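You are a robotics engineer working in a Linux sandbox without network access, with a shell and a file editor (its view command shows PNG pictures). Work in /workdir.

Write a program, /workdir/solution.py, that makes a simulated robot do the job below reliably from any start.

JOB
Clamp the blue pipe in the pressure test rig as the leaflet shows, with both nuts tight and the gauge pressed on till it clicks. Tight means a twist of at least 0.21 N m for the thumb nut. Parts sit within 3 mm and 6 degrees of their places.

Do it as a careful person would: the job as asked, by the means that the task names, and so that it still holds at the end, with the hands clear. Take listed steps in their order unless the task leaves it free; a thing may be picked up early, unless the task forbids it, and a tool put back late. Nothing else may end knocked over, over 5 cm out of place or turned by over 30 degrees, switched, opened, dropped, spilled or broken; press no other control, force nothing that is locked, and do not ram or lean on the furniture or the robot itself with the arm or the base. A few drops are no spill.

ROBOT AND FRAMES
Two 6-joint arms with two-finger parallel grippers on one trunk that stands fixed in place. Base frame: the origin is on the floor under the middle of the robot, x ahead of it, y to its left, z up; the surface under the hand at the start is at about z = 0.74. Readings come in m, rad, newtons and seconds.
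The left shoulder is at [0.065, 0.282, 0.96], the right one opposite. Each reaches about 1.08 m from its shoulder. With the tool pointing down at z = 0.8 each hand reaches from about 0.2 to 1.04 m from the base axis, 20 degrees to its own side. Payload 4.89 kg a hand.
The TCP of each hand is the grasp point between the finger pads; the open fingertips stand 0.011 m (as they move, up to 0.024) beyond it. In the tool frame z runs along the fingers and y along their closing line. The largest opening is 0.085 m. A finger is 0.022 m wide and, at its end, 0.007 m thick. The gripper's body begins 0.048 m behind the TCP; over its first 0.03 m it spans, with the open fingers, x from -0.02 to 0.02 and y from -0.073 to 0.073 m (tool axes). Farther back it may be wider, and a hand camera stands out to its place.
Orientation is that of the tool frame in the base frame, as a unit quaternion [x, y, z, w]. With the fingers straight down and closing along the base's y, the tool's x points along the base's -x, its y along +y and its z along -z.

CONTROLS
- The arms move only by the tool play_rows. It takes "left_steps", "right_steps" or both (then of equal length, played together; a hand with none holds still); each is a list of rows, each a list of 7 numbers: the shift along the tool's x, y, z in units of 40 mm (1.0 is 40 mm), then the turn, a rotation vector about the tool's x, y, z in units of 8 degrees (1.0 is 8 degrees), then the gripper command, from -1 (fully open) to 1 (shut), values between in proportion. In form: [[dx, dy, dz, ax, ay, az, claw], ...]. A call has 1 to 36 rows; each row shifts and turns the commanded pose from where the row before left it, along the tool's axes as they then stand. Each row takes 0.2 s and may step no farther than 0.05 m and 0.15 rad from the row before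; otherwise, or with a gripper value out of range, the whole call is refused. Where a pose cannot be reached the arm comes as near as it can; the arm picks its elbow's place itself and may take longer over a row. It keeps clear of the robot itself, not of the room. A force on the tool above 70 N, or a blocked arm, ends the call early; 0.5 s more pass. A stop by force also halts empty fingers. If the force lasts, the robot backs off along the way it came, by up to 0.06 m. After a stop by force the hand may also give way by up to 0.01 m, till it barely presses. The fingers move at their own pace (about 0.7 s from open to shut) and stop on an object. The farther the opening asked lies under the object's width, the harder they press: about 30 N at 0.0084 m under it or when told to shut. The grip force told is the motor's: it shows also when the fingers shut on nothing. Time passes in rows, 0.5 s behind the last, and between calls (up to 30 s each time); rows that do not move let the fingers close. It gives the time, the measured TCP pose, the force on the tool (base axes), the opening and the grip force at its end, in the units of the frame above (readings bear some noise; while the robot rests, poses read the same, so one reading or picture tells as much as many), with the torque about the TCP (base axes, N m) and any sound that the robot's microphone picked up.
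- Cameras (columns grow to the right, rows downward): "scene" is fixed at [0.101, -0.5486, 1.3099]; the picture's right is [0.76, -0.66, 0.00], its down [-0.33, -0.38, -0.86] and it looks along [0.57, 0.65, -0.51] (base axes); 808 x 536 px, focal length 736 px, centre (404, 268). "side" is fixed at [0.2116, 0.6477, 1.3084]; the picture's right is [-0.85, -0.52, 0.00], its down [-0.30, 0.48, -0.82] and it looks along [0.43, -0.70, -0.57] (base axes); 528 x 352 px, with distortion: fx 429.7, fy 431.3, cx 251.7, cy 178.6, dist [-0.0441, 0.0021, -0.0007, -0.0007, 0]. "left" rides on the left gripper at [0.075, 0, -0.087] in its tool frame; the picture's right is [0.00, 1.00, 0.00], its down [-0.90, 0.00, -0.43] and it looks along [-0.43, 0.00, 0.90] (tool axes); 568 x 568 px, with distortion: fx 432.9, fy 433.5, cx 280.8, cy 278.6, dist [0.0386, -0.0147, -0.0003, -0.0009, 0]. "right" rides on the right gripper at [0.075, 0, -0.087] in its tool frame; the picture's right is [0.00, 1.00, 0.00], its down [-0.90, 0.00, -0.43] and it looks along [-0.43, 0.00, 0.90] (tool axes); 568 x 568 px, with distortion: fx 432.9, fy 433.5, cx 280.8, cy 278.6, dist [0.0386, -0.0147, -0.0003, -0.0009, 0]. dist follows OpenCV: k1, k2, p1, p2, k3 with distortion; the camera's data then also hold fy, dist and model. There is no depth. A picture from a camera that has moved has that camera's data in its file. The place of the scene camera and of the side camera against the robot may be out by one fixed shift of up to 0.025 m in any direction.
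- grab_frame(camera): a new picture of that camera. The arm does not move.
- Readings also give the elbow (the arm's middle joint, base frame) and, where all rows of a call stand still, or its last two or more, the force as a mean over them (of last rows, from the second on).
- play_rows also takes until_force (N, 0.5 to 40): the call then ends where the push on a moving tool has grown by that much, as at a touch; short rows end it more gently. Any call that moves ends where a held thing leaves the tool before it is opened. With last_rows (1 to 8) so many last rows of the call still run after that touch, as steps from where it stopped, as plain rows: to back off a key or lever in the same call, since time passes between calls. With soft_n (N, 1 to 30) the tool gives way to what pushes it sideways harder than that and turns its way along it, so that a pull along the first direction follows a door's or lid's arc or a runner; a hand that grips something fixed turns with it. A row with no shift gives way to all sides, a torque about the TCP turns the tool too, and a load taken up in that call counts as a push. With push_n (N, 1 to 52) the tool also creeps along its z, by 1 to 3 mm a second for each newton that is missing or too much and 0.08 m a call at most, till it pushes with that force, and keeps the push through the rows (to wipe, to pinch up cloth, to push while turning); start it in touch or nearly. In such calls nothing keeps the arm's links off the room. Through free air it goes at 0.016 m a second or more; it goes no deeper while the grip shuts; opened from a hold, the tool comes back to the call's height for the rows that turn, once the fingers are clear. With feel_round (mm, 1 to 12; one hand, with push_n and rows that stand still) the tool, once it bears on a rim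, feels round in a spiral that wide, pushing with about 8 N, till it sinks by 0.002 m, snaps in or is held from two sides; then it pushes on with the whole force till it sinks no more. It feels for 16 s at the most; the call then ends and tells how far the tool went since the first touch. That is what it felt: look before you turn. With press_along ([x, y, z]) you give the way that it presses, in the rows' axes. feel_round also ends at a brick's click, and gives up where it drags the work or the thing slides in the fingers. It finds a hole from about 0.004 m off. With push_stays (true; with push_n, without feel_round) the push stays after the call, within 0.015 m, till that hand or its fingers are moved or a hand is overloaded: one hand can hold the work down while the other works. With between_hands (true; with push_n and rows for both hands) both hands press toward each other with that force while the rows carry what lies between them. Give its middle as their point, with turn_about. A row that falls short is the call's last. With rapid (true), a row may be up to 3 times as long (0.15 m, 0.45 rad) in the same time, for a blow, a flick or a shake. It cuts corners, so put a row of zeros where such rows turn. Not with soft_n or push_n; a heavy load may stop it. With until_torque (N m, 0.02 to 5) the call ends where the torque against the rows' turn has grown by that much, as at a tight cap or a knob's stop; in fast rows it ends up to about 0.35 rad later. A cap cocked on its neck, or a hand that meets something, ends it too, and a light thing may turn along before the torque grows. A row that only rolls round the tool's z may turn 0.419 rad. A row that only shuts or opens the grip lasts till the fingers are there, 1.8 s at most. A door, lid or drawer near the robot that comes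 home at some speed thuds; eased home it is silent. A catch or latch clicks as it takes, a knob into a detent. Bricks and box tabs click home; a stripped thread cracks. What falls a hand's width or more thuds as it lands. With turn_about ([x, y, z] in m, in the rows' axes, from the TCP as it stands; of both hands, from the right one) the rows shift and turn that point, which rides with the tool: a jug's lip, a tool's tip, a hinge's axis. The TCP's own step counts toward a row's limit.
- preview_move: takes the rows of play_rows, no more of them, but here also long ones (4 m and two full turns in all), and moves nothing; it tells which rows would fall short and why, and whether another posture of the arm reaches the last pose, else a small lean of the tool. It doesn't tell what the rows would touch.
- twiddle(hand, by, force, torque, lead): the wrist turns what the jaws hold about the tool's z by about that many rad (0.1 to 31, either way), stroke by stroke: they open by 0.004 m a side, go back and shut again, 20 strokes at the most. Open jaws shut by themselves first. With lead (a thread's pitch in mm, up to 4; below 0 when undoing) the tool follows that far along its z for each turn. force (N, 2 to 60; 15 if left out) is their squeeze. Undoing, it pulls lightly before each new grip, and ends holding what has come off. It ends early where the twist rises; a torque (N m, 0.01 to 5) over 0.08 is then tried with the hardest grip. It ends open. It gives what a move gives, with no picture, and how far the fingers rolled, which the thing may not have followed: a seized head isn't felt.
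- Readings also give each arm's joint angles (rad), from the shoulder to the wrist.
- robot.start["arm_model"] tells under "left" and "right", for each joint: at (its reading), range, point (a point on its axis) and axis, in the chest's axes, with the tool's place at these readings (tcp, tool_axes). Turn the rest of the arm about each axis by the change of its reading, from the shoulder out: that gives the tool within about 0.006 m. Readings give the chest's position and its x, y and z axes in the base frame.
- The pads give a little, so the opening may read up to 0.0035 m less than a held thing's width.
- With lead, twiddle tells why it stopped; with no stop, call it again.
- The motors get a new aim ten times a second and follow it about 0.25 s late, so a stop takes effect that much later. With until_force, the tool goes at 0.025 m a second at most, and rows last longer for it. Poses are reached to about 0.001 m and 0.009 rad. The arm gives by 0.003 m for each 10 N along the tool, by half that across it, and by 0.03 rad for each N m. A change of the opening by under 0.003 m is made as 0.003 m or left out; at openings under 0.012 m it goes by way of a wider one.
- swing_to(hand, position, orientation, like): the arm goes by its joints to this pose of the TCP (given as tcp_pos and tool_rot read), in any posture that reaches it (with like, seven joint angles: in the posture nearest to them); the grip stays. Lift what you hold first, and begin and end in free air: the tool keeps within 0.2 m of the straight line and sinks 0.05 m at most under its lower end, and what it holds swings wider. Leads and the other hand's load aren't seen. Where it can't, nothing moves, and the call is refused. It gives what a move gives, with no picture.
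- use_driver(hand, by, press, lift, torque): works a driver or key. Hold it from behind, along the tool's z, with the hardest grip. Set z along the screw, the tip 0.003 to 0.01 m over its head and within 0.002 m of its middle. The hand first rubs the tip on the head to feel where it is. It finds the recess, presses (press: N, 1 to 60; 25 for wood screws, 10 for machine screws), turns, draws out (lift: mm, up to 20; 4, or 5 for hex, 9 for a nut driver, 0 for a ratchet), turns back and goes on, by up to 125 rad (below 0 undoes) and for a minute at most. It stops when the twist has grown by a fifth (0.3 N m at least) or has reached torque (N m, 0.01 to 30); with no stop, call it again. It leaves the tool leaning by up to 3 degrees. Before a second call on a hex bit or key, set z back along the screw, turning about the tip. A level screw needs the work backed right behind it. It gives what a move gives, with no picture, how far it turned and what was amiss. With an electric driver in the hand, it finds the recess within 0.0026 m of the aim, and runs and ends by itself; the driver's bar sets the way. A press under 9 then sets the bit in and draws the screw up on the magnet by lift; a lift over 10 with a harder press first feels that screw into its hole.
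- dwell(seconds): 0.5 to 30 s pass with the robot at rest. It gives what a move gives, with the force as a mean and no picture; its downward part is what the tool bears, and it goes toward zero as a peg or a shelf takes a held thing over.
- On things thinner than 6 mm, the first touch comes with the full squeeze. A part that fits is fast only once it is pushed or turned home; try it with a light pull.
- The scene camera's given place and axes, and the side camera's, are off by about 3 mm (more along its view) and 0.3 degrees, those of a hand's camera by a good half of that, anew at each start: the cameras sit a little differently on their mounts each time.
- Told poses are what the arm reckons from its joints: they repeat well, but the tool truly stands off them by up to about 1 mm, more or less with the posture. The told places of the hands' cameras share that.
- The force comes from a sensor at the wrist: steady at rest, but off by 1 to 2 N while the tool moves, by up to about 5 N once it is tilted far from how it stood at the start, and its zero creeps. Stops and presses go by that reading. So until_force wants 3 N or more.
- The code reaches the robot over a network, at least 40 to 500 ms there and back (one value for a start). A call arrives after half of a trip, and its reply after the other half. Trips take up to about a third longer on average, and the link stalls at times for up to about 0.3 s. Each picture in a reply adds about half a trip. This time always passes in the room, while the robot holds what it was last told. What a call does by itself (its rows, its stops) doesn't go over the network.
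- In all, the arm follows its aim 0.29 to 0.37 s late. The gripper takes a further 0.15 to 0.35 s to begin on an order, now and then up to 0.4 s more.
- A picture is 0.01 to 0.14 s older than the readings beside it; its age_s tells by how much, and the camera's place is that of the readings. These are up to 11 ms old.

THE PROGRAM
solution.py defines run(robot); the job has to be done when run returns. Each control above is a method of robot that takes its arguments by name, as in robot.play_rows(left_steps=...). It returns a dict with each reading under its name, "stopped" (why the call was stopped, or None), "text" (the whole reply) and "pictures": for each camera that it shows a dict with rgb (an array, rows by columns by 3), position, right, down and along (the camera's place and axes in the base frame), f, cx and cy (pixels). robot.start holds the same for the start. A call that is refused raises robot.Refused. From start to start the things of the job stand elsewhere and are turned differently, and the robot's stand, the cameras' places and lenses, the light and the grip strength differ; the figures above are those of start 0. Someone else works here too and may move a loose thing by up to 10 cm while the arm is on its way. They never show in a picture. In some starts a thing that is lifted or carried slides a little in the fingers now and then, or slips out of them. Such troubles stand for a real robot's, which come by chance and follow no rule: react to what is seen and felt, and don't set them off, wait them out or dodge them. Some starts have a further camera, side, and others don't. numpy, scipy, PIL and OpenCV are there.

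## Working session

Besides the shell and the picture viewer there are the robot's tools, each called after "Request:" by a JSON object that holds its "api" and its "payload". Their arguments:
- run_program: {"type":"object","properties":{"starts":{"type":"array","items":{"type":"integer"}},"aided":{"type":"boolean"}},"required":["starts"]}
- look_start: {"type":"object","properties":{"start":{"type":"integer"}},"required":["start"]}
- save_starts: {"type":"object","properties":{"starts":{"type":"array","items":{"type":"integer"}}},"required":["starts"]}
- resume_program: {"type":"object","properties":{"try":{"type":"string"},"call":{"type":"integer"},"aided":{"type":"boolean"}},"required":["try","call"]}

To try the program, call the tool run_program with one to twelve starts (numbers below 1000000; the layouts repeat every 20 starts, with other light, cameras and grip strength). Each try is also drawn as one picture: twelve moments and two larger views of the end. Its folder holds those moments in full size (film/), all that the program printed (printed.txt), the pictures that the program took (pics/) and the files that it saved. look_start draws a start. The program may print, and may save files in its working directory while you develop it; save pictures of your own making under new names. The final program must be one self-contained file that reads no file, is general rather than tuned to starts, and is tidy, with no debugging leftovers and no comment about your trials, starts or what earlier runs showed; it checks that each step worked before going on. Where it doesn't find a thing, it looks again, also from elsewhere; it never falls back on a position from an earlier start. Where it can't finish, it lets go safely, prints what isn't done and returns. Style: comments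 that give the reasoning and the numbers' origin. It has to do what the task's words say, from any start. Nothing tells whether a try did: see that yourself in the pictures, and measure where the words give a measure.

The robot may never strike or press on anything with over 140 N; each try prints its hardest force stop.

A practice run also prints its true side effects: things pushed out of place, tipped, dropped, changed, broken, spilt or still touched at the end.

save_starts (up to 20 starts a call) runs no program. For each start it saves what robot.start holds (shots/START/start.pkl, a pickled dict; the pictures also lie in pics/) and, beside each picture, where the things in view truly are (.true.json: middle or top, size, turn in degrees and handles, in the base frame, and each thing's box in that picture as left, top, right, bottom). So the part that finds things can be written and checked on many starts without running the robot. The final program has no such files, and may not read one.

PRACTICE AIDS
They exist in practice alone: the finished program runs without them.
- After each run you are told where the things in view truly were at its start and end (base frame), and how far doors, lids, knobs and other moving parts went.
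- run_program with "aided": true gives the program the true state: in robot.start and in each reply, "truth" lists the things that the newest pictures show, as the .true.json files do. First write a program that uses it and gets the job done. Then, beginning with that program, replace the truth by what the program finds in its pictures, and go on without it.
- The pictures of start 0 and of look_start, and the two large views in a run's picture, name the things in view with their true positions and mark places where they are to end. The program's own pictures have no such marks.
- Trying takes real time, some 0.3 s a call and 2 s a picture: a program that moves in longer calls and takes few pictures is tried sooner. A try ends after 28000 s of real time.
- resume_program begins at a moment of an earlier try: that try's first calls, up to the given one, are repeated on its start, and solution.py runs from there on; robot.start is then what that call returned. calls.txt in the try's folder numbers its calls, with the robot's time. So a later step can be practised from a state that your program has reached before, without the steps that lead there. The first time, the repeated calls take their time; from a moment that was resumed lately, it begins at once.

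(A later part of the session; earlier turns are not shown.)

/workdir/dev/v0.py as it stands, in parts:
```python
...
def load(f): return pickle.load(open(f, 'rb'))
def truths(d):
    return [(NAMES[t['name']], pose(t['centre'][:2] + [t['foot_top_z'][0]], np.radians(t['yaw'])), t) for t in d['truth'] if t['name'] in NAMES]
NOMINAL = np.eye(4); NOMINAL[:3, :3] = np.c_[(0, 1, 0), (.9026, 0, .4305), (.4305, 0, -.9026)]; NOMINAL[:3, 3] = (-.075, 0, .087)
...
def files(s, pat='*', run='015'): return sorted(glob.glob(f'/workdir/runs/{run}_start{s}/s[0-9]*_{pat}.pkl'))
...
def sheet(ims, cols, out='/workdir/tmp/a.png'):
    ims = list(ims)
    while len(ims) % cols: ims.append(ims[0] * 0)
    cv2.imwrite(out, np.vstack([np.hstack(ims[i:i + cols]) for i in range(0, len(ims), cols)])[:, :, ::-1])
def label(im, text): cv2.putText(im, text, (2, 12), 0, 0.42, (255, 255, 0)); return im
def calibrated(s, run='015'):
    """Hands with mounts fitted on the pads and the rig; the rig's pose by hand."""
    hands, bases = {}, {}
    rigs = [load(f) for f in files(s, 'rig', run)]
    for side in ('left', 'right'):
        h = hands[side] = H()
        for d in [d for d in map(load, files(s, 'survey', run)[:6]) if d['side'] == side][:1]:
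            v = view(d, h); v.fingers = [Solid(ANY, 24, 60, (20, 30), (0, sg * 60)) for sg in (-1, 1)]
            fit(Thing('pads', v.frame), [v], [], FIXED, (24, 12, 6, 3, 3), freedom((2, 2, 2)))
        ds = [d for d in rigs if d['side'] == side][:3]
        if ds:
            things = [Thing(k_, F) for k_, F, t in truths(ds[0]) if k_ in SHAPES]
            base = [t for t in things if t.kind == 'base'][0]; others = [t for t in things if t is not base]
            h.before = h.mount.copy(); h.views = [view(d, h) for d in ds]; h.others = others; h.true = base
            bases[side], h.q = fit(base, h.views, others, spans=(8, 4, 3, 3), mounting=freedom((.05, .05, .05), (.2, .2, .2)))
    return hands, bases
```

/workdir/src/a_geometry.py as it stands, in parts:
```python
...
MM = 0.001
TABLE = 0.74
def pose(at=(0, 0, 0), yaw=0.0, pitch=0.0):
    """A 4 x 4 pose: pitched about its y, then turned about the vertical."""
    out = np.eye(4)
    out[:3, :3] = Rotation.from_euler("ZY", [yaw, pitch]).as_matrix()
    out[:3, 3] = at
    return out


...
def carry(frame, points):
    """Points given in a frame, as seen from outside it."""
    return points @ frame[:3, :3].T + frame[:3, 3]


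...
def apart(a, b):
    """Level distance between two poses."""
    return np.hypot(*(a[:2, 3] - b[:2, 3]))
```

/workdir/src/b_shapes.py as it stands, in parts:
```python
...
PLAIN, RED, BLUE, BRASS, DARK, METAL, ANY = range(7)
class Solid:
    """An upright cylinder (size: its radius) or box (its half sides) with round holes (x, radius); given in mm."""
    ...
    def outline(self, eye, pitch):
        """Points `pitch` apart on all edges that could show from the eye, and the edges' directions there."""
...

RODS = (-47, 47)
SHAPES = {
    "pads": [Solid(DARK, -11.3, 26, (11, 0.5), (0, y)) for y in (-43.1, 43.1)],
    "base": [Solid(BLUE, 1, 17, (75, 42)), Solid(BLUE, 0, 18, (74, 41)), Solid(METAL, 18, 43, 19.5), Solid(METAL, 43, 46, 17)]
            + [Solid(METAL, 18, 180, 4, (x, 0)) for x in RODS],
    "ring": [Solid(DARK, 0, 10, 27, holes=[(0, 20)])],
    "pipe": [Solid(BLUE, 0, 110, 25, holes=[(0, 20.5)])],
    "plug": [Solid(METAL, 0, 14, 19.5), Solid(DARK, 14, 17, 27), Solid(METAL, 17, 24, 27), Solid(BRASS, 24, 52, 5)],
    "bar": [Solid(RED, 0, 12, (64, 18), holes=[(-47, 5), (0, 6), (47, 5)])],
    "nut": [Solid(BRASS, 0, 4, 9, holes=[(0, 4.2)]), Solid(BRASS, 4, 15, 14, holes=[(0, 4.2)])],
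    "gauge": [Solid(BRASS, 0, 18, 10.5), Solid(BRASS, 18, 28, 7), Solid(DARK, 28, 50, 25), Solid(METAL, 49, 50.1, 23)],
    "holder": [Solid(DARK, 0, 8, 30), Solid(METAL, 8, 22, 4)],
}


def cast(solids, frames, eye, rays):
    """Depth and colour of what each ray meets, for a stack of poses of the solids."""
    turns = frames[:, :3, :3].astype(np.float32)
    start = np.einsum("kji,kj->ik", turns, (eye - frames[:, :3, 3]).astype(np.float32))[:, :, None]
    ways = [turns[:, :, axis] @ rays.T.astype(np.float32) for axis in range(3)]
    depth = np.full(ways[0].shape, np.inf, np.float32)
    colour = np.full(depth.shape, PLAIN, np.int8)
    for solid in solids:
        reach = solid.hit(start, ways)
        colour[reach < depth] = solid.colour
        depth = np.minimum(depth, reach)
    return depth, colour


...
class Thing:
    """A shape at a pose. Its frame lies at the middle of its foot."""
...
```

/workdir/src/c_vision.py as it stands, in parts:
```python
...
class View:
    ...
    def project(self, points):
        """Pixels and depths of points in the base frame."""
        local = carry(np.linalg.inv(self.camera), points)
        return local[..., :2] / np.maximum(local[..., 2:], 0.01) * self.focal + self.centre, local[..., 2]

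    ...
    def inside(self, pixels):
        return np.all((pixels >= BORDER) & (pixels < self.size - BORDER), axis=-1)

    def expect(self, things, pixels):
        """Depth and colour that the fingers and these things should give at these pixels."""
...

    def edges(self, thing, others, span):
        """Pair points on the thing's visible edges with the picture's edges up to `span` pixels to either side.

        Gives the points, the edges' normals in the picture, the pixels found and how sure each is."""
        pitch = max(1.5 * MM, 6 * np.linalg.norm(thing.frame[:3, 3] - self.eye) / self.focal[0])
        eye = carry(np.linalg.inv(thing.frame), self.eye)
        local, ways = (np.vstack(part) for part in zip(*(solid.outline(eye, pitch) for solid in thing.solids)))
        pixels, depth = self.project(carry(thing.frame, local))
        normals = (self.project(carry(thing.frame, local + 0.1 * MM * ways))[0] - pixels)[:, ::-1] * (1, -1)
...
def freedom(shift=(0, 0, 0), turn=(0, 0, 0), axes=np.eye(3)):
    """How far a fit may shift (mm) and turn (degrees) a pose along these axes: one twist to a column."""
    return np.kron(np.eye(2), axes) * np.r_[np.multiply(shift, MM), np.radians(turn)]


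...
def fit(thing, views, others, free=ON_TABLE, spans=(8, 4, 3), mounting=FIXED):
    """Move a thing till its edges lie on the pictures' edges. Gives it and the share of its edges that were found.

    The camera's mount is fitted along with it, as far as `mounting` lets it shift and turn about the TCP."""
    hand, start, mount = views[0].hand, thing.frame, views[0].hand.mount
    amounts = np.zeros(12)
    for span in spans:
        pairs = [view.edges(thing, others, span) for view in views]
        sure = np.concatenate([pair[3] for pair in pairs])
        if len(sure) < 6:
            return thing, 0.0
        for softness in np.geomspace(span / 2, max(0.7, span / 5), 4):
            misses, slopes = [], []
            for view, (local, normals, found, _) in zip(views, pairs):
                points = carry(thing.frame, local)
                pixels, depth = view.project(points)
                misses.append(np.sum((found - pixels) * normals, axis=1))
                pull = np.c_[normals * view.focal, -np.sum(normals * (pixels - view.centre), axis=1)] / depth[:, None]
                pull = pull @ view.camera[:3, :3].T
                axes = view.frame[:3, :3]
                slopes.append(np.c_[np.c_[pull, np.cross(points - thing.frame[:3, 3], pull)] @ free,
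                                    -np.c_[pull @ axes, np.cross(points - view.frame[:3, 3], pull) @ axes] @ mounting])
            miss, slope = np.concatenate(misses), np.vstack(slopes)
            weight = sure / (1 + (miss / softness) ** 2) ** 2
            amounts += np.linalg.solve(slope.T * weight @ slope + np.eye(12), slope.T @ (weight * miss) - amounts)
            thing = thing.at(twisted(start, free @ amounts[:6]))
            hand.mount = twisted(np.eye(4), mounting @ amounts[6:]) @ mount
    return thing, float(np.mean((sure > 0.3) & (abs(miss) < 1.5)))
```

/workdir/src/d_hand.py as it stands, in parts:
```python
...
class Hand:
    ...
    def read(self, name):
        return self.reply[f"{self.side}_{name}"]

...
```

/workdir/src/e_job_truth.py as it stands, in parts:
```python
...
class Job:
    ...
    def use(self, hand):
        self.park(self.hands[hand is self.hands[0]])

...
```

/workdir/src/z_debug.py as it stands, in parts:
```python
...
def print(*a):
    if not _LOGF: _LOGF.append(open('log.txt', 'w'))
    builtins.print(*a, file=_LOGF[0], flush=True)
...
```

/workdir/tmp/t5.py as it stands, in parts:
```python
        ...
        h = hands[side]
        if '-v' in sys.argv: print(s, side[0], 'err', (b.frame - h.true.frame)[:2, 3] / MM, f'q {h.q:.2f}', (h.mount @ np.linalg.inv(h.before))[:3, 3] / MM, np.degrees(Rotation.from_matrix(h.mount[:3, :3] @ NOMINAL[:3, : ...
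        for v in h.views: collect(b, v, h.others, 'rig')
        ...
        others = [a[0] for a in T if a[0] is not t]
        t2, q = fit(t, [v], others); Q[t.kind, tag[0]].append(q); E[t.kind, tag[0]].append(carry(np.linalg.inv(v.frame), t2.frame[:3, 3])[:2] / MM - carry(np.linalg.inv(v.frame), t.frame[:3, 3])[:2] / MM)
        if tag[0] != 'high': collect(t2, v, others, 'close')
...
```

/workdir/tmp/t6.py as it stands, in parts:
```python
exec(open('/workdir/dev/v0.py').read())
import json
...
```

View /workdir/tmp/a.png

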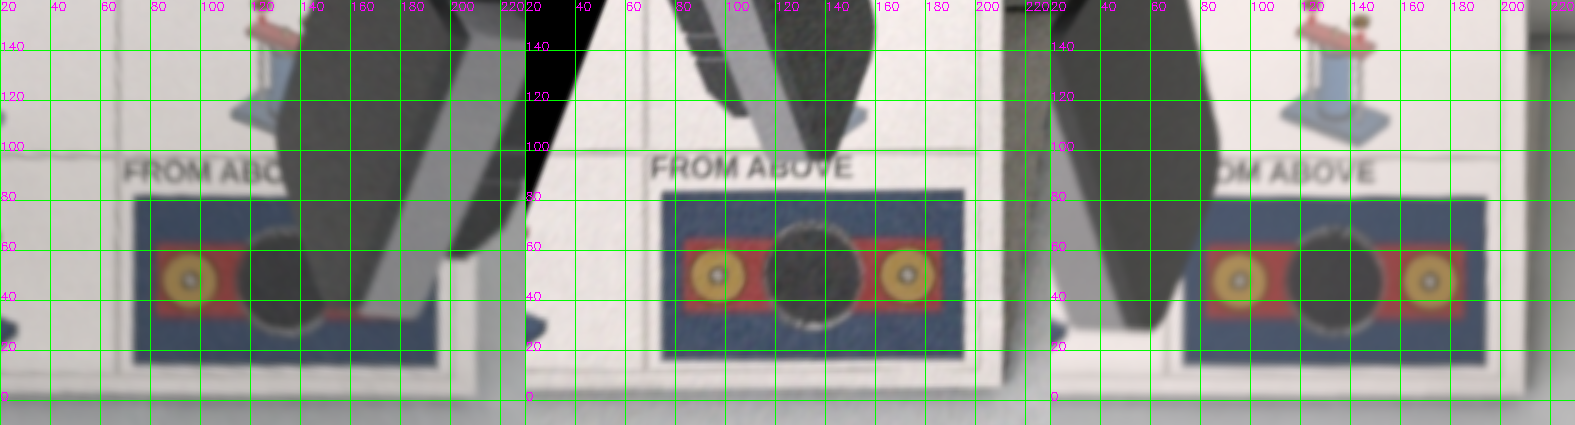

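```bash
cd /workdir; python3 - <<'EOF'
s = open('src/b_shapes.py').read()
a = s.index("RODS = "); b = s.index("def cast")
s = s[:a] + '''RODS = (-47, 47)
SHAPES = {
    "pads": [Solid(DARK, -11.3, 26, (11, 0.5), (0, y)) for y in (-43.1, 43.1)],
    "base": [Solid(BLUE, 2, 17, (74.8, 41.8)), Solid(BLUE, 0, 18, (74, 41)), Solid(ANY, 18, 46, 20)]
            + [Solid(ANY, 18, 150, 4.5, (x, 0)) for x in RODS] + [Solid(METAL, 150, 179.7, 3.8, (x, 0)) for x in RODS],
    "ring": [Solid(DARK, 0.3, 9.8, 26.8, holes=[(0, 20)])],
    "pipe": [Solid(BLUE, 0, 110, 24.8, holes=[(0, 20.5)])],
    "plug": [Solid(METAL, 0, 14, 19.5), Solid(DARK, 14, 17, 27), Solid(METAL, 17, 24, 26.9), Solid(BRASS, 24, 50.5, 4.8)],
    "bar": [Solid(RED, 0.5, 11.8, (63.6, 17.8), holes=[(-47, 5), (0, 6), (47, 5)])],
    "nut": [Solid(BRASS, 0, 4.4, 9, holes=[(0, 4.2)]), Solid(BRASS, 4.4, 15, 13.9, holes=[(0, 4.2)])],
    "gauge": [Solid(BRASS, 0, 18, 10.5), Solid(BRASS, 18, 28, 7), Solid(DARK, 28, 49.9, 24.5), Solid(METAL, 49, 50, 22.5)],
    "holder": [Solid(DARK, 0, 8, 30), Solid(ANY, 8, 22, 4.5)],
    "leaflet": [Solid(ANY, -3, -0.3, (153, 210), (104, 134)), Solid(METAL, -1, -0.2, (38, 65)), Solid(BLUE, -1, -0.1, (34, 60.5)),
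                Solid(RED, -1, 0, (14.5, 51)), Solid(DARK, -1, 0.1, 20), Solid(BRASS, -1, 0.1, 10.5, (0, -38)),
                Solid(BRASS, -1, 0.1, 10.5, (0, 38))],
}
# The colour by which a thing is spotted, and the height and radius (mm) of the patch that has it.
MARKS = dict(base=(BLUE, 15, 65), leaflet=(BLUE, 0, 45), bar=(RED, 6, 38), pipe=(BLUE, 55, 35), gauge=(DARK, 39, 20),
             holder=(DARK, 5, 30), ring=(DARK, 5, 20), plug=(BRASS, 38, 7), nut=(BRASS, 9, 14))
SKINS = {kind: np.vstack([solid.outline(np.array([1, 0, 0]), 6 * MM)[0] for solid in solids]) for kind, solids in SHAPES.items()}


''' + s[b:]
open('src/b_shapes.py', 'w').write(s)
s = open('src/c_vision.py').read()
s = s.replace("    return thing, float(np.mean((sure > 0.3) & (abs(miss) < 1.5)))\n", "    return thing\n")
s = s.replace("            return thing, 0.0\n", "            break\n")
s = s.replace(" Gives it and the share of its edges that were found.", "")
s = s.replace('''    def edges(self''', '''    def window(self, middle, radius, count):
        """A grid of about count x count pixels over a ball."""
        pixel, depth = self.project(middle)
        steps = np.linspace(-1, 1, count)
        grid = np.stack(np.meshgrid(steps, steps), axis=2).reshape(-1, 2) @ pose(yaw=0.3)[:2, :2]
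        pixels = np.rint(pixel + grid[np.hypot(*grid.T) < 1] * self.focal * 1.2 * radius / max(depth, radius)).astype(int)
        return pixels[self.inside(pixels)]

    def patches(self, kind, others):
        """Middles of the patches of this kind's colour that the known things don't account for."""
        colour, _, radius = MARKS[kind]
        mask = cv2.morphologyEx((self.looks[colour, ::2, ::2] > 0.5).astype(np.uint8), cv2.MORPH_OPEN, np.ones((2, 2)))
        pixels = 2 * np.argwhere(mask)[:, ::-1]
        known = np.zeros_like(mask)
        known[mask > 0] = (self.expect(others, pixels)[1] != PLAIN) & np.isin(self.expect(others, pixels)[1], (colour, ANY)) | ~self.inside(pixels)
        mask[cv2.dilate(known, np.ones((5, 5))) > 0] = 0
        _, _, stats, middles = cv2.connectedComponentsWithStats(mask)
        depths = (TABLE - self.eye[2]) / np.minimum(self.rays(2 * middles[1:])[:, 2], -0.2)
        sizes = 4 * stats[1:, cv2.CC_STAT_AREA] * (depths / self.focal[0]) ** 2 / (np.pi * (radius * MM) ** 2)
        return [2 * middle for middle, size in zip(middles[1:], sizes) if 0.12 < size < 12]

    def edges(self''')
s += '''

def bounds(thing):
    """Middle and radius of a ball round the thing's coloured solids."""
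    colour, height, radius = MARKS[thing.kind]
    return carry(thing.frame, np.array([0, 0, height * MM])), max(1.7 * radius, 20 if thing.kind == "nut" else 40) * MM


def quality(thing, views, others):
    """From 0 to 1: the share of the thing's edges that show, times the share of its paint that does."""
    edges, paint, shown = [], [], 0
    for view in views:
        local, normals, found, sure = view.edges(thing, others, 3)
        pixels, depth = view.project(carry(thing.frame, local))
        edges += list((sure > 0.3) & (np.linalg.norm(found - pixels, axis=1) < 0.8 + 0.4 * MM * view.focal[0] / depth))
        pixels = view.window(*bounds(thing), 50)
        depth, colour = cast(thing.solids, thing.frame[None], view.eye, view.rays(pixels))
        own = (depth[0] < view.expect(others, pixels)[0]) & (colour[0] < METAL)
        paint += list(view.looks[colour[0], pixels[:, 1], pixels[:, 0]][own])
    return np.sum(edges) / (len(edges) + 4) * np.sum(paint) / (len(paint) + 4)


def search(kind, view, pixel, views, others, fallen):
    """Poses in which a thing, spotted at this pixel, best accounts for the colours round it. Best first."""
    random = np.random.default_rng(0)
    count = 400 if fallen else 60
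    mark = np.array([0, 0, MARKS[kind][1] * MM])
    ray = view.rays(pixel[None])[0]
    turns = Rotation.from_euler("ZY", np.c_[random.uniform(-np.pi, np.pi, count), np.zeros(count)])
    if kind == "leaflet":
        turns = Rotation.from_euler("ZY", np.c_[random.normal(0, 0.2, count), np.full(count, -np.pi / 3)])
    grounds = np.full(count, TABLE)
    if fallen:
        turns = Rotation.from_euler("ZY", np.c_[random.uniform(-np.pi, np.pi, count), random.uniform(0, np.pi, count)])
        turns = turns * Rotation.from_euler("Z", random.uniform(-np.pi, np.pi, (count, 1)))
        behind = view.expect(others, pixel[None])[0][0]
        grounds[::2] = max(TABLE, view.eye[2] + behind * ray[2])

    def lowest(turns):
        return (turns.as_matrix()[:, 2] @ SKINS[kind].T).min(axis=1)

    heights = grounds + turns.apply(mark)[:, 2] - lowest(turns)
    marks = view.eye + np.outer((heights - view.eye[2]) / ray[2], ray)
    radius = bounds(Thing(kind, pose()))[1]
    samples = []
    for other in views:
        pixels = other.window(marks.mean(axis=0), 1.3 * radius + np.ptp(marks[:, 2]) / 3, 46)
        depth, colour = other.expect(others, pixels)
        looks = other.looks[:, pixels[:, 1], pixels[:, 0]]
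        gain = (looks - looks[colour, np.arange(len(pixels))]) * (colour != ANY)
        gain[ANY] = 0
        samples.append((other.eye, other.rays(pixels), depth, gain))
    for spread in np.geomspace(0.3, 0.03, 7 if fallen else 5):
        fresh = np.arange(count)[:, None] >= count // 10
        marks = marks + random.normal(0, spread * MARKS[kind][2] * MM, (count, 3)) * fresh
        turns = Rotation.from_rotvec(random.normal(0, spread, (count, 3)) * (fallen, fallen, 1) * fresh) * turns
        frames = np.tile(np.eye(4), (count, 1, 1))
        frames[:, :3, :3] = turns.as_matrix()
        frames[:, :3, 3] = np.c_[(marks - turns.apply(mark))[:, :2], grounds - lowest(turns)]
        scores = np.zeros(count)
        for eye, rays, depth, gain in samples:
            reach, colour = cast(SHAPES[kind], frames, eye, rays)
            scores += np.sum(gain[colour, np.arange(len(rays))] * (reach < depth), axis=1)
        order = np.argsort(-scores)
        kept = np.tile(order[:count // 10], 10)
        marks, turns, grounds = marks[kept], turns[kept], grounds[kept]
    return frames[order]
'''
open('src/c_vision.py', 'w').write(s)
s = open('dev/v0.py').read()
s = s.replace("bases[side], h.q = fit(", "bases[side] = fit(")
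open('dev/v0.py', 'w').write(s)
EOF
cat > tmp/t7.py <<'EOF'
exec(open('/workdir/dev/v0.py').read())
def showing(views, point, n=3):
    good = []
    for v in views:
        px, depth = v.project(point)
        if depth > .05 and v.inside(px) and not np.isfinite(v.expect([], px[None])[0][0]): good.append((np.linalg.norm(px - (284, 170)), v))
    return [v for _, v in sorted(good, key=lambda a: a[0])[:n]]
for s in range(12):
    hands, bases = calibrated(s)
    ds = [load(f) for f in files(s, 'survey')[:6]]; vs = [view(d, hands[d['side']]) for d in ds]
    T = [(k, F) for d in ds for k, F, t in truths(d)]
    known = []; line = ''; t0 = time.time()
    for kind in ['base', 'leaflet', 'bar', 'pipe', 'gauge', 'holder', 'ring', 'plug', 'nut', 'nut']:
        tried, res = [], []
        for v in vs:
            for px in v.patches(kind, known):
                ray = v.rays(px[None])[0]; p = v.eye + ray * (TABLE + max(MARKS[kind][1], 44 * (kind == 'leaflet')) * MM - v.eye[2]) / ray[2]
                if not (.2 < p[0] < 1.1 and abs(p[1]) < .65) or any(np.linalg.norm(p - a) < .3 * MARKS[kind][2] * MM for a in tried): continue
                tried.append(p); use = showing(vs, p) or [v]
                t = Thing(kind, search(kind, v, px, use[:2], known, False)[0])
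                t = fit(t, use, known, spans=(5, 3)); res.append((quality(t, use, known), t))
        res.sort(key=lambda a: -a[0])
        if not res: line += f' {kind} NONE'; continue
        q, t = res[0]; known.append(t)
        ref = lambda t: t.frame @ pose((0, 134 * MM, 0)) if kind == 'leaflet' else t.frame
        err = lambda t: min(apart(F, ref(t)) for k, F in T if k == kind) / MM - 72 * (kind == 'leaflet')
        wrong = max([q for q, u in res if abs(err(u)) > 15], default=0)
        line += f' {kind[:3]} {err(t):.1f}/{q:.2f}/{wrong:.2f}'
    print(s, line, f'{time.time() - t0:.0f}s')
EOF
python3 tmp/t7.py
```

```text
0  bas 0.9/0.85/0.11 lea 3.4/0.70/0.02 bar 2.2/0.82/0.00 pip 0.5/0.90/0.18 gau 1.4/0.39/0.12 hol 1.7/0.85/0.26 rin 0.6/0.84/0.28 plu 0.6/0.55/0.10 nut 2.5/0.57/0.00 nut 2.7/0.55/0.00 6sTraceback (most recent call last):
  File "/workdir/tmp/t7.py", line 27, in <module>
    wrong = max([q for q, u in res if abs(err(u)) > 15], default=0)
                                          ~~~^^^
  File "/workdir/tmp/t7.py", line 26, in <lambda>
    err = lambda t: min(apart(F, ref(t)) for k, F in T if k == kind) / MM - 72 * (kind == 'leaflet')
                    ~~~^^^^^^^^^^^^^^^^^^^^^^^^^^^^^^^^^^^^^^^^^^^^^
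ValueError: min() iterable argument is empty
```

```bash
cd /workdir; sed -i "s/min(apart(F, ref(t)) for k, F in T if k == kind)/min([apart(F, ref(t)) for k, F in T if k == kind], default=.072)/" tmp/t7.py; sed -i "s/f'q {h.q:.2f}', //; s/t2, q = fit(t, \[v\], others);/t2 = fit(t, [v], others); q = quality(t2, [v], others);/" tmp/t5.py; python3 tmp/t7.py & python3 tmp/t5.py -v base > tmp/o.txt; wait; cat tmp/o.txt
```

```text
0  bas 0.9/0.85/0.11 lea 3.4/0.70/0.02 bar 2.2/0.82/0.00 pip 0.5/0.90/0.18 gau 1.4/0.39/0.12 hol 1.7/0.85/0.26 rin 0.6/0.84/0.28 plu 0.6/0.55/0.10 nut 2.5/0.57/0.00 nut 2.7/0.55/0.00 6s
1  bas 1.1/0.69/0.23 lea 0.0/0.72/0.00 bar 1.0/0.62/0.00 pip 0.9/0.74/0.05 gau 1.0/0.36/0.12 hol 1.7/0.79/0.22 rin 2.4/0.91/0.03 plu 0.4/0.51/0.06 nut 2.4/0.66/0.19 nut 3.1/0.59/0.19 5s
2  bas 1.4/0.86/0.05 lea 2.7/0.74/0.02 bar 0.4/0.79/0.38 pip 0.8/0.75/0.01 gau 0.6/0.38/0.16 hol 0.6/0.52/0.18 rin 0.6/0.79/0.07 plu 0.5/0.51/0.11 nut 0.5/0.75/0.00 nut 0.6/0.69/0.00 5s
3  bas 0.9/0.72/0.30 lea 4.1/0.69/0.07 bar 1.5/0.88/0.00 pip 1.1/0.82/0.22 gau 1.1/0.31/0.08 hol 2.0/0.82/0.16 rin 1.5/0.84/0.19 plu 1.7/0.51/0.08 nut 2.7/0.68/0.00 nut 2.4/0.57/0.00 6s
4  bas 0.5/0.75/0.31 lea 3.7/0.63/0.09 bar 1.8/0.68/0.00 pip 0.9/0.76/0.26 gau 1.6/0.33/0.21 hol 1.8/0.69/0.24 rin 0.8/0.72/0.33 plu 1.4/0.44/0.11 nut 3.2/0.62/0.00 nut 0.3/0.42/0.00 6s
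5  bas 0.1/0.73/0.34 lea 3.6/0.55/0.02 bar 0.4/0.54/0.00 pip 0.3/0.77/0.13 gau 481.3/0.17/0.17 hol 0.8/0.64/0.19 rin 0.7/0.76/0.25 plu 0.3/0.66/0.04 nut 0.4/0.80/0.00 nut 1.2/0.75/0.00 6s
6  bas 1.0/0.71/0.24 lea 4.3/0.64/0.07 bar 1.8/0.83/0.00 pip 2.0/0.87/0.11 gau 1.3/0.24/0.13 hol 1.7/0.78/0.31 rin 2.6/0.86/0.22 plu 2.5/0.48/0.23 nut 2.8/0.56/0.19 nut 2.4/0.56/0.19 6s
7  bas 0.3/0.71/0.24 lea 3.2/0.76/0.06 bar 0.8/0.84/0.30 pip 0.4/0.78/0.21 gau 1.7/0.34/0.13 hol 1.0/0.70/0.31 rin 1.2/0.85/0.26 plu 1.1/0.54/0.12 nut 1.2/0.82/0.00 nut 0.9/0.66/0.00 6s
8  bas 0.6/0.86/0.09 lea 3.8/0.74/0.01 bar 0.6/0.75/0.00 pip 1.5/0.63/0.02 gau 1.2/0.31/0.08 hol 0.8/0.72/0.15 rin 0.2/0.85/0.10 plu 0.8/0.42/0.12 nut 2.9/0.52/0.00 nut 1.6/0.47/0.00 5s
9  bas 2.9/0.60/0.08 lea 5.4/0.60/0.02 bar 3.0/0.77/0.00 pip 0.6/0.75/0.18 gau 3.2/0.53/0.12 hol 2.9/0.83/0.15 rin 0.8/0.55/0.05 plu 3.7/0.44/0.08 nut 2.6/0.60/0.00 nut 3.1/0.54/0.00 7s
10  bas 1.6/0.72/0.16 lea 4.1/0.53/0.03 bar 0.7/0.75/0.37 pip 1.0/0.86/0.13 gau 3.1/0.23/0.14 hol 1.5/0.57/0.14 rin 1.0/0.81/0.12 plu 0.6/0.51/0.18 nut 3.3/0.52/0.00 nut 2.3/0.49/0.00 5s
11  bas 1.8/0.67/0.14 lea 2.0/0.65/0.04 bar 1.6/0.85/0.00 pip 2.0/0.73/0.12 gau 0.8/0.33/0.09 hol 1.1/0.76/0.24 rin 0.5/0.68/0.09 plu 2.0/0.46/0.19 nut 1.6/0.82/0.00 nut 1.9/0.66/0.00 6s
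0 l err [ 0.12 -0.55] [-0. -0.  0.] [0.02 0.34 0.01]
0 r err [ 1.1  -0.89] [-0.01 -0.01 -0.  ] [-0.02  0.33  0.  ]
1 l err [-0.42  0.44] [-0.01  0.   -0.  ] [ 0.06  0.31 -0.  ]
1 r err [-0.35 -0.22] [ 0.   -0.01  0.  ] [0.06 0.26 0.  ]
2 l err [ 0.26 -0.1 ] [-0. -0.  0.] [-0.05  0.07  0.  ]
2 r err [-0.39 -0.37] [0.   0.01 0.  ] [ 0.01 -0.11  0.  ]
3 l err [0.04 0.6 ] [-0.01  0.    0.01] [-0.01  0.24  0.  ]
3 r err [-0.06  0.04] [ 0.  0. -0.] [0.07 0.17 0.  ]
4 l err [-0.16  0.69] [-0.01  0.    0.01] [ 0.09  0.22 -0.  ]
4 r err [0.08 0.27] [-0.  0.  0.] [0.03 0.14 0.  ]
5 l err [ 0.5  -0.15] [-0.01 -0.    0.  ] [-0.07 -0.    0.01]
6 r err [0.4  0.27] [-0.01 -0.   -0.  ] [ 0.16  0.22 -0.02]
7 l err [0.46 0.15] [-0.01  0.01 -0.01] [-0.04  0.32  0.01]
8 l err [ 0.31 -0.23] [-0.01 -0.   -0.01] [-0.1   0.08  0.  ]
9 l err [-0.69  0.39] [-0.01  0.    0.02] [0.22 0.08 0.  ]
9 r err [-1.72  0.53] [-0.01  0.   -0.01] [0.1 0.3 0. ]
10 l err [-1.    0.11] [-0.01  0.    0.01] [-0.06  0.08 -0.01]
10 r err [-0.32 -0.41] [-0.01  0.   -0.  ] [0.1  0.18 0.01]
11 l err [-0.14 -0.38] [-0.01 -0.    0.  ] [-0.08  0.43 -0.01]
11 r err [0.23 0.26] [-0.01  0.   -0.01] [0.09 0.31 0.  ]
('base', 'rig', 'rod', '179.7') 428 found 0.96 [-0.29  0.08  0.6 ]
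('base', 'rig', 'rod', 'side') 400 found 0.93 [-0.4  -0.16  0.07]
('base', 'rig', 'x', '17.0') 1671 found 0.99 [-0.34 -0.14  0.05]
('base', 'rig', 'x', '18.0') 951 found 0.99 [-0.04  0.13  0.4 ]
('base', 'rig', 'x', '2.0') 355 found 0.99 [0.03 0.19 0.45]
('base', 'rig', 'x', 'side') 444 found 0.81 [-0.74 -0.43 -0.11]
('base', 'rig', 'y', '0.0') 846 found 1.00 [-0.17  0.04  0.25]
('base', 'rig', 'y', '17.0') 2065 found 1.00 [-0.28 -0.05  0.17]
('base', 'rig', 'y', '18.0') 1416 found 0.99 [0.13 0.45 0.76]
('base', 'rig', 'y', '2.0') 1357 found 1.00 [-0.76 -0.5  -0.08]
```

```bash
cd /workdir; cat > tmp/t8.py <<'EOF'
exec(open('/workdir/dev/v0.py').read())
ims = []; M = []
for s in range(12):
    hands, bases = calibrated(s)
    M += [(h.before - NOMINAL)[:3, 3] / MM for h in hands.values() if hasattr(h, 'before')]
    if s not in (0, 5, 7, 10): continue
    for f in files(s, 'rig')[1:2] + files(s, 'near_ring')[:1]:
        d = load(f); v = view(d, hands[d['side']]); b = bases[d['side']]
        # unfold the long side that faces the camera: distance from the edge in the picture against position
        eye = carry(np.linalg.inv(b.frame), v.eye); sg = np.sign(eye[1])
        z, x = np.mgrid[30:-10:-.125, -85:85:.25]
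        px = v.project(carry(b.frame, np.stack([x, 0 * x + sg * 42, z], -1) * MM))[0].astype('float32')
        K = np.array([[v.focal[0], 0, v.centre[0]], [0, v.focal[1], v.centre[1]], [0, 0, 1]])
        im = cv2.remap(cv2.undistort(d['pic']['rgb'], K, d['pic']['dist']), px[..., 0], px[..., 1], cv2.INTER_CUBIC); im = (255 * np.clip(im / 160, 0, 1) ** .7).astype('uint8')
        for a in (0, 18): im[int((30 - a) * 8), ::8] = (0, 255, 0)
        ims.append(label(im, f'{s} {d["tag"]} {(eye / MM).round()}'))
print(np.mean(M, 0), np.std(M, 0))
sheet(ims, 2)
EOF
python3 tmp/t8.py; python3 - <<'EOF'
import cv2,pickle,numpy as np
im=pickle.load(open('/workdir/shots/0/start.pkl','rb'))['pictures']['scene']['rgb'][290:390,245:400]
a=cv2.imread('/workdir/tmp/a.png'); im=cv2.resize((255*(im/255)**.5).astype('uint8'),None,fx=5,fy=5,interpolation=cv2.INTER_CUBIC)[200:,:,::-1]
cv2.imwrite('/workdir/tmp/a.png',np.vstack([a[:640],np.pad(im,((0,0),(0,a.shape[1]-im.shape[1]),(0,0)))]))
EOF
```

```text
[ 0.88 -0.14 -0.18] [1.12 0.9  1.81]
```

View /workdir/tmp/a.png

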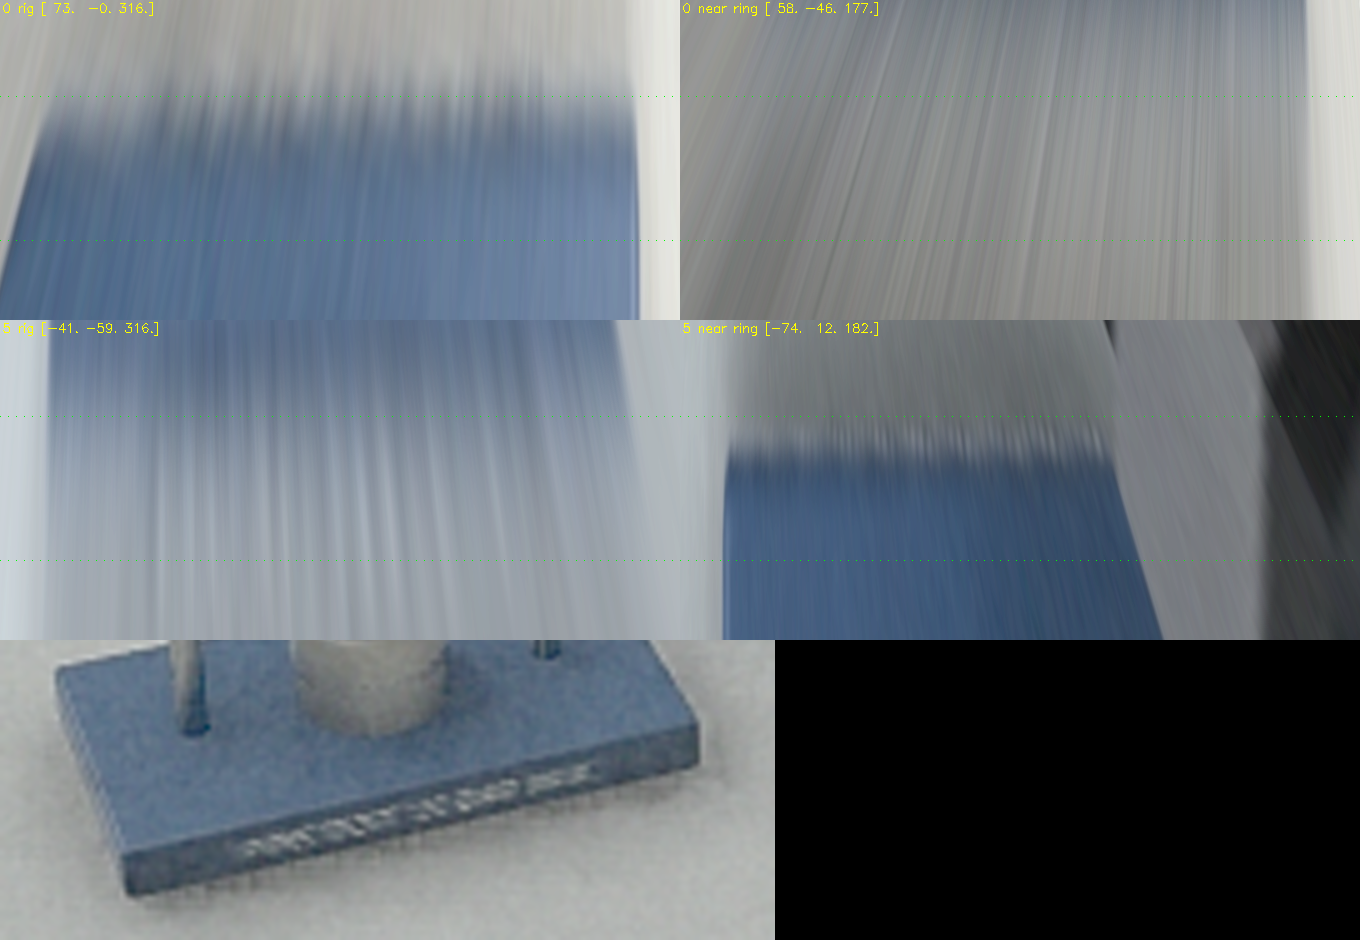

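```bash
cd /workdir; cat > tmp/t9.py <<'EOF'
exec(open('/workdir/dev/v0.py').read())
import collections
if sys.argv[1] == 'thick': SHAPES['pads'] = [Solid(DARK, -11.3, 26, (11, 3.5), (0, s * 46.1)) for s in (-1, 1)]
E = collections.defaultdict(list); M = []
for s in range(12):
    hands, bases = calibrated(s)
    M += [np.r_[(h.before - NOMINAL)[:3, 3] / MM, np.degrees(Rotation.from_matrix(h.mount[:3, :3] @ NOMINAL[:3, :3].T).as_rotvec())] for h in hands.values() if hasattr(h, 'before')]
    for f in files(s, 'round*') + files(s, 'lifted*'):
        d = load(f); tag = d['tag'].split()
        v = view(d, hands[d['side']]); T = [(Thing(k, F), t) for k, F, t in truths(d) if k in SHAPES and k != 'leaflet']
        t, tr = min([a for a in T if a[0].kind == tag[1]], key=lambda a: apart(a[0].frame, v.frame), default=(None, None))
        if t is None or tr['tilt'] > 1 or np.linalg.norm((t.frame - v.frame)[:3, 3]) > .11 or apart(t.frame, v.frame) > .03: continue
        others = [a[0] for a in T if a[0] is not t]
        for mode, free in [('xy', ON_TABLE), ('xyz', freedom((5, 5, 5), (0, 0, 5))), ('all', freedom((5, 5, 5), (0, 5, 5), v.frame[:3, :3]))]:
            t2 = fit(t, [v], others, free); D = np.linalg.inv(v.frame)
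            E[t.kind, mode].append(np.r_[((D @ t2.frame) - (D @ t.frame))[:3, 3] / MM, np.degrees(((D @ t2.frame) - (D @ t.frame))[0, 2])])
print(sys.argv[1], np.mean(M, 0), np.std(M, 0))
for k in sorted(E): print(k, len(E[k]), 'err', np.median(E[k], 0), np.std(E[k], 0))
EOF
python3 tmp/t9.py thin > tmp/o.txt & python3 tmp/t9.py thick; wait; cat tmp/o.txt
```

```text
thick [ 0.75 -0.14 -0.18  0.03  0.16  0.  ] [0.91 0.9  1.8  0.08 0.29 0.01]
('bar', 'all') 21 err [ 0.42  0.   -0.19  0.29] [0.65 0.45 0.47 0.24]
('bar', 'xy') 21 err [0.27 0.01 0.   0.  ] [0.56 0.44 0.   0.  ]
('bar', 'xyz') 21 err [ 0.48  0.01 -0.34  0.  ] [0.62 0.45 0.47 0.  ]
('gauge', 'all') 17 err [0.28 0.04 0.13 0.25] [1.11 0.28 0.43 0.45]
('gauge', 'xy') 17 err [ 0.4   0.05 -0.    0.  ] [1.44 0.29 0.   0.  ]
('gauge', 'xyz') 17 err [0.48 0.04 0.12 0.  ] [1.44 0.28 0.3  0.  ]
('nut', 'all') 40 err [ 0.13  0.12 -0.75  1.81] [0.82 0.37 0.41 0.72]
('nut', 'xy') 40 err [-0.27  0.12 -0.    0.  ] [0.93 0.36 0.03 0.  ]
('nut', 'xyz') 40 err [ 0.64  0.12 -1.27  0.  ] [0.93 0.38 0.32 0.  ]
('pipe', 'all') 20 err [ 0.02  0.12 -0.67  0.03] [0.33 0.28 0.44 0.19]
('pipe', 'xy') 20 err [-0.42  0.13 -0.    0.  ] [0.38 0.28 0.   0.  ]
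('pipe', 'xyz') 20 err [ 0.09  0.12 -0.71  0.  ] [0.3  0.28 0.39 0.  ]
('plug', 'all') 21 err [ 0.63  0.1  -0.47  0.24] [0.4  0.46 0.91 0.78]
('plug', 'xy') 21 err [ 0.47  0.1  -0.    0.  ] [0.39 0.46 0.   0.  ]
('plug', 'xyz') 21 err [ 0.76  0.11 -0.33  0.  ] [0.43 0.46 0.74 0.  ]
('ring', 'all') 24 err [ 0.78 -0.09 -0.73 -0.08] [1.02 0.55 1.4  0.93]
('ring', 'xy') 24 err [-0.05 -0.14 -0.    0.  ] [0.44 0.87 0.   0.  ]
('ring', 'xyz') 24 err [ 0.65 -0.08 -0.87  0.  ] [0.55 0.44 0.69 0.  ]
thin [ 0.88 -0.14 -0.18  0.03  0.2   0.  ] [1.12 0.9  1.81 0.08 0.13 0.01]
('bar', 'all') 21 err [ 1.01  0.01 -0.17  0.37] [0.35 0.44 0.49 0.19]
('bar', 'xy') 21 err [0.62 0.03 0.   0.  ] [0.4  0.43 0.   0.  ]
('bar', 'xyz') 21 err [ 0.98  0.02 -0.3   0.  ] [0.41 0.44 0.46 0.  ]
('gauge', 'all') 17 err [0.32 0.05 0.12 0.29] [0.57 0.27 0.41 0.15]
('gauge', 'xy') 17 err [ 0.69  0.02 -0.    0.  ] [0.66 0.28 0.   0.  ]
('gauge', 'xyz') 17 err [0.65 0.03 0.06 0.  ] [0.55 0.27 0.28 0.  ]
('nut', 'all') 40 err [ 0.31  0.12 -0.73  1.93] [0.51 0.36 0.42 0.61]
('nut', 'xy') 40 err [ 0.02  0.12 -0.    0.  ] [0.49 0.35 0.   0.  ]
('nut', 'xyz') 40 err [ 0.96  0.13 -1.32  0.  ] [0.45 0.37 0.33 0.  ]
('pipe', 'all') 20 err [ 0.23  0.1  -0.61  0.14] [0.31 0.27 0.43 0.18]
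('pipe', 'xy') 20 err [-0.08  0.11  0.    0.  ] [0.38 0.27 0.   0.  ]
('pipe', 'xyz') 20 err [ 0.26  0.1  -0.5   0.  ] [0.31 0.28 0.42 0.  ]
('plug', 'all') 21 err [ 1.05  0.12 -0.41  0.13] [0.47 0.46 1.1  1.04]
('plug', 'xy') 21 err [1.   0.12 0.   0.  ] [0.51 0.44 0.   0.  ]
('plug', 'xyz') 21 err [ 1.16  0.12 -0.33  0.  ] [0.51 0.45 0.72 0.  ]
('ring', 'all') 24 err [ 0.9  -0.11 -0.73  0.04] [0.88 0.54 1.36 0.94]
('ring', 'xy') 24 err [ 0.36 -0.13 -0.    0.  ] [0.35 0.88 0.   0.  ]
('ring', 'xyz') 24 err [ 0.97 -0.04 -0.9   0.  ] [0.41 0.41 0.71 0.  ]
```

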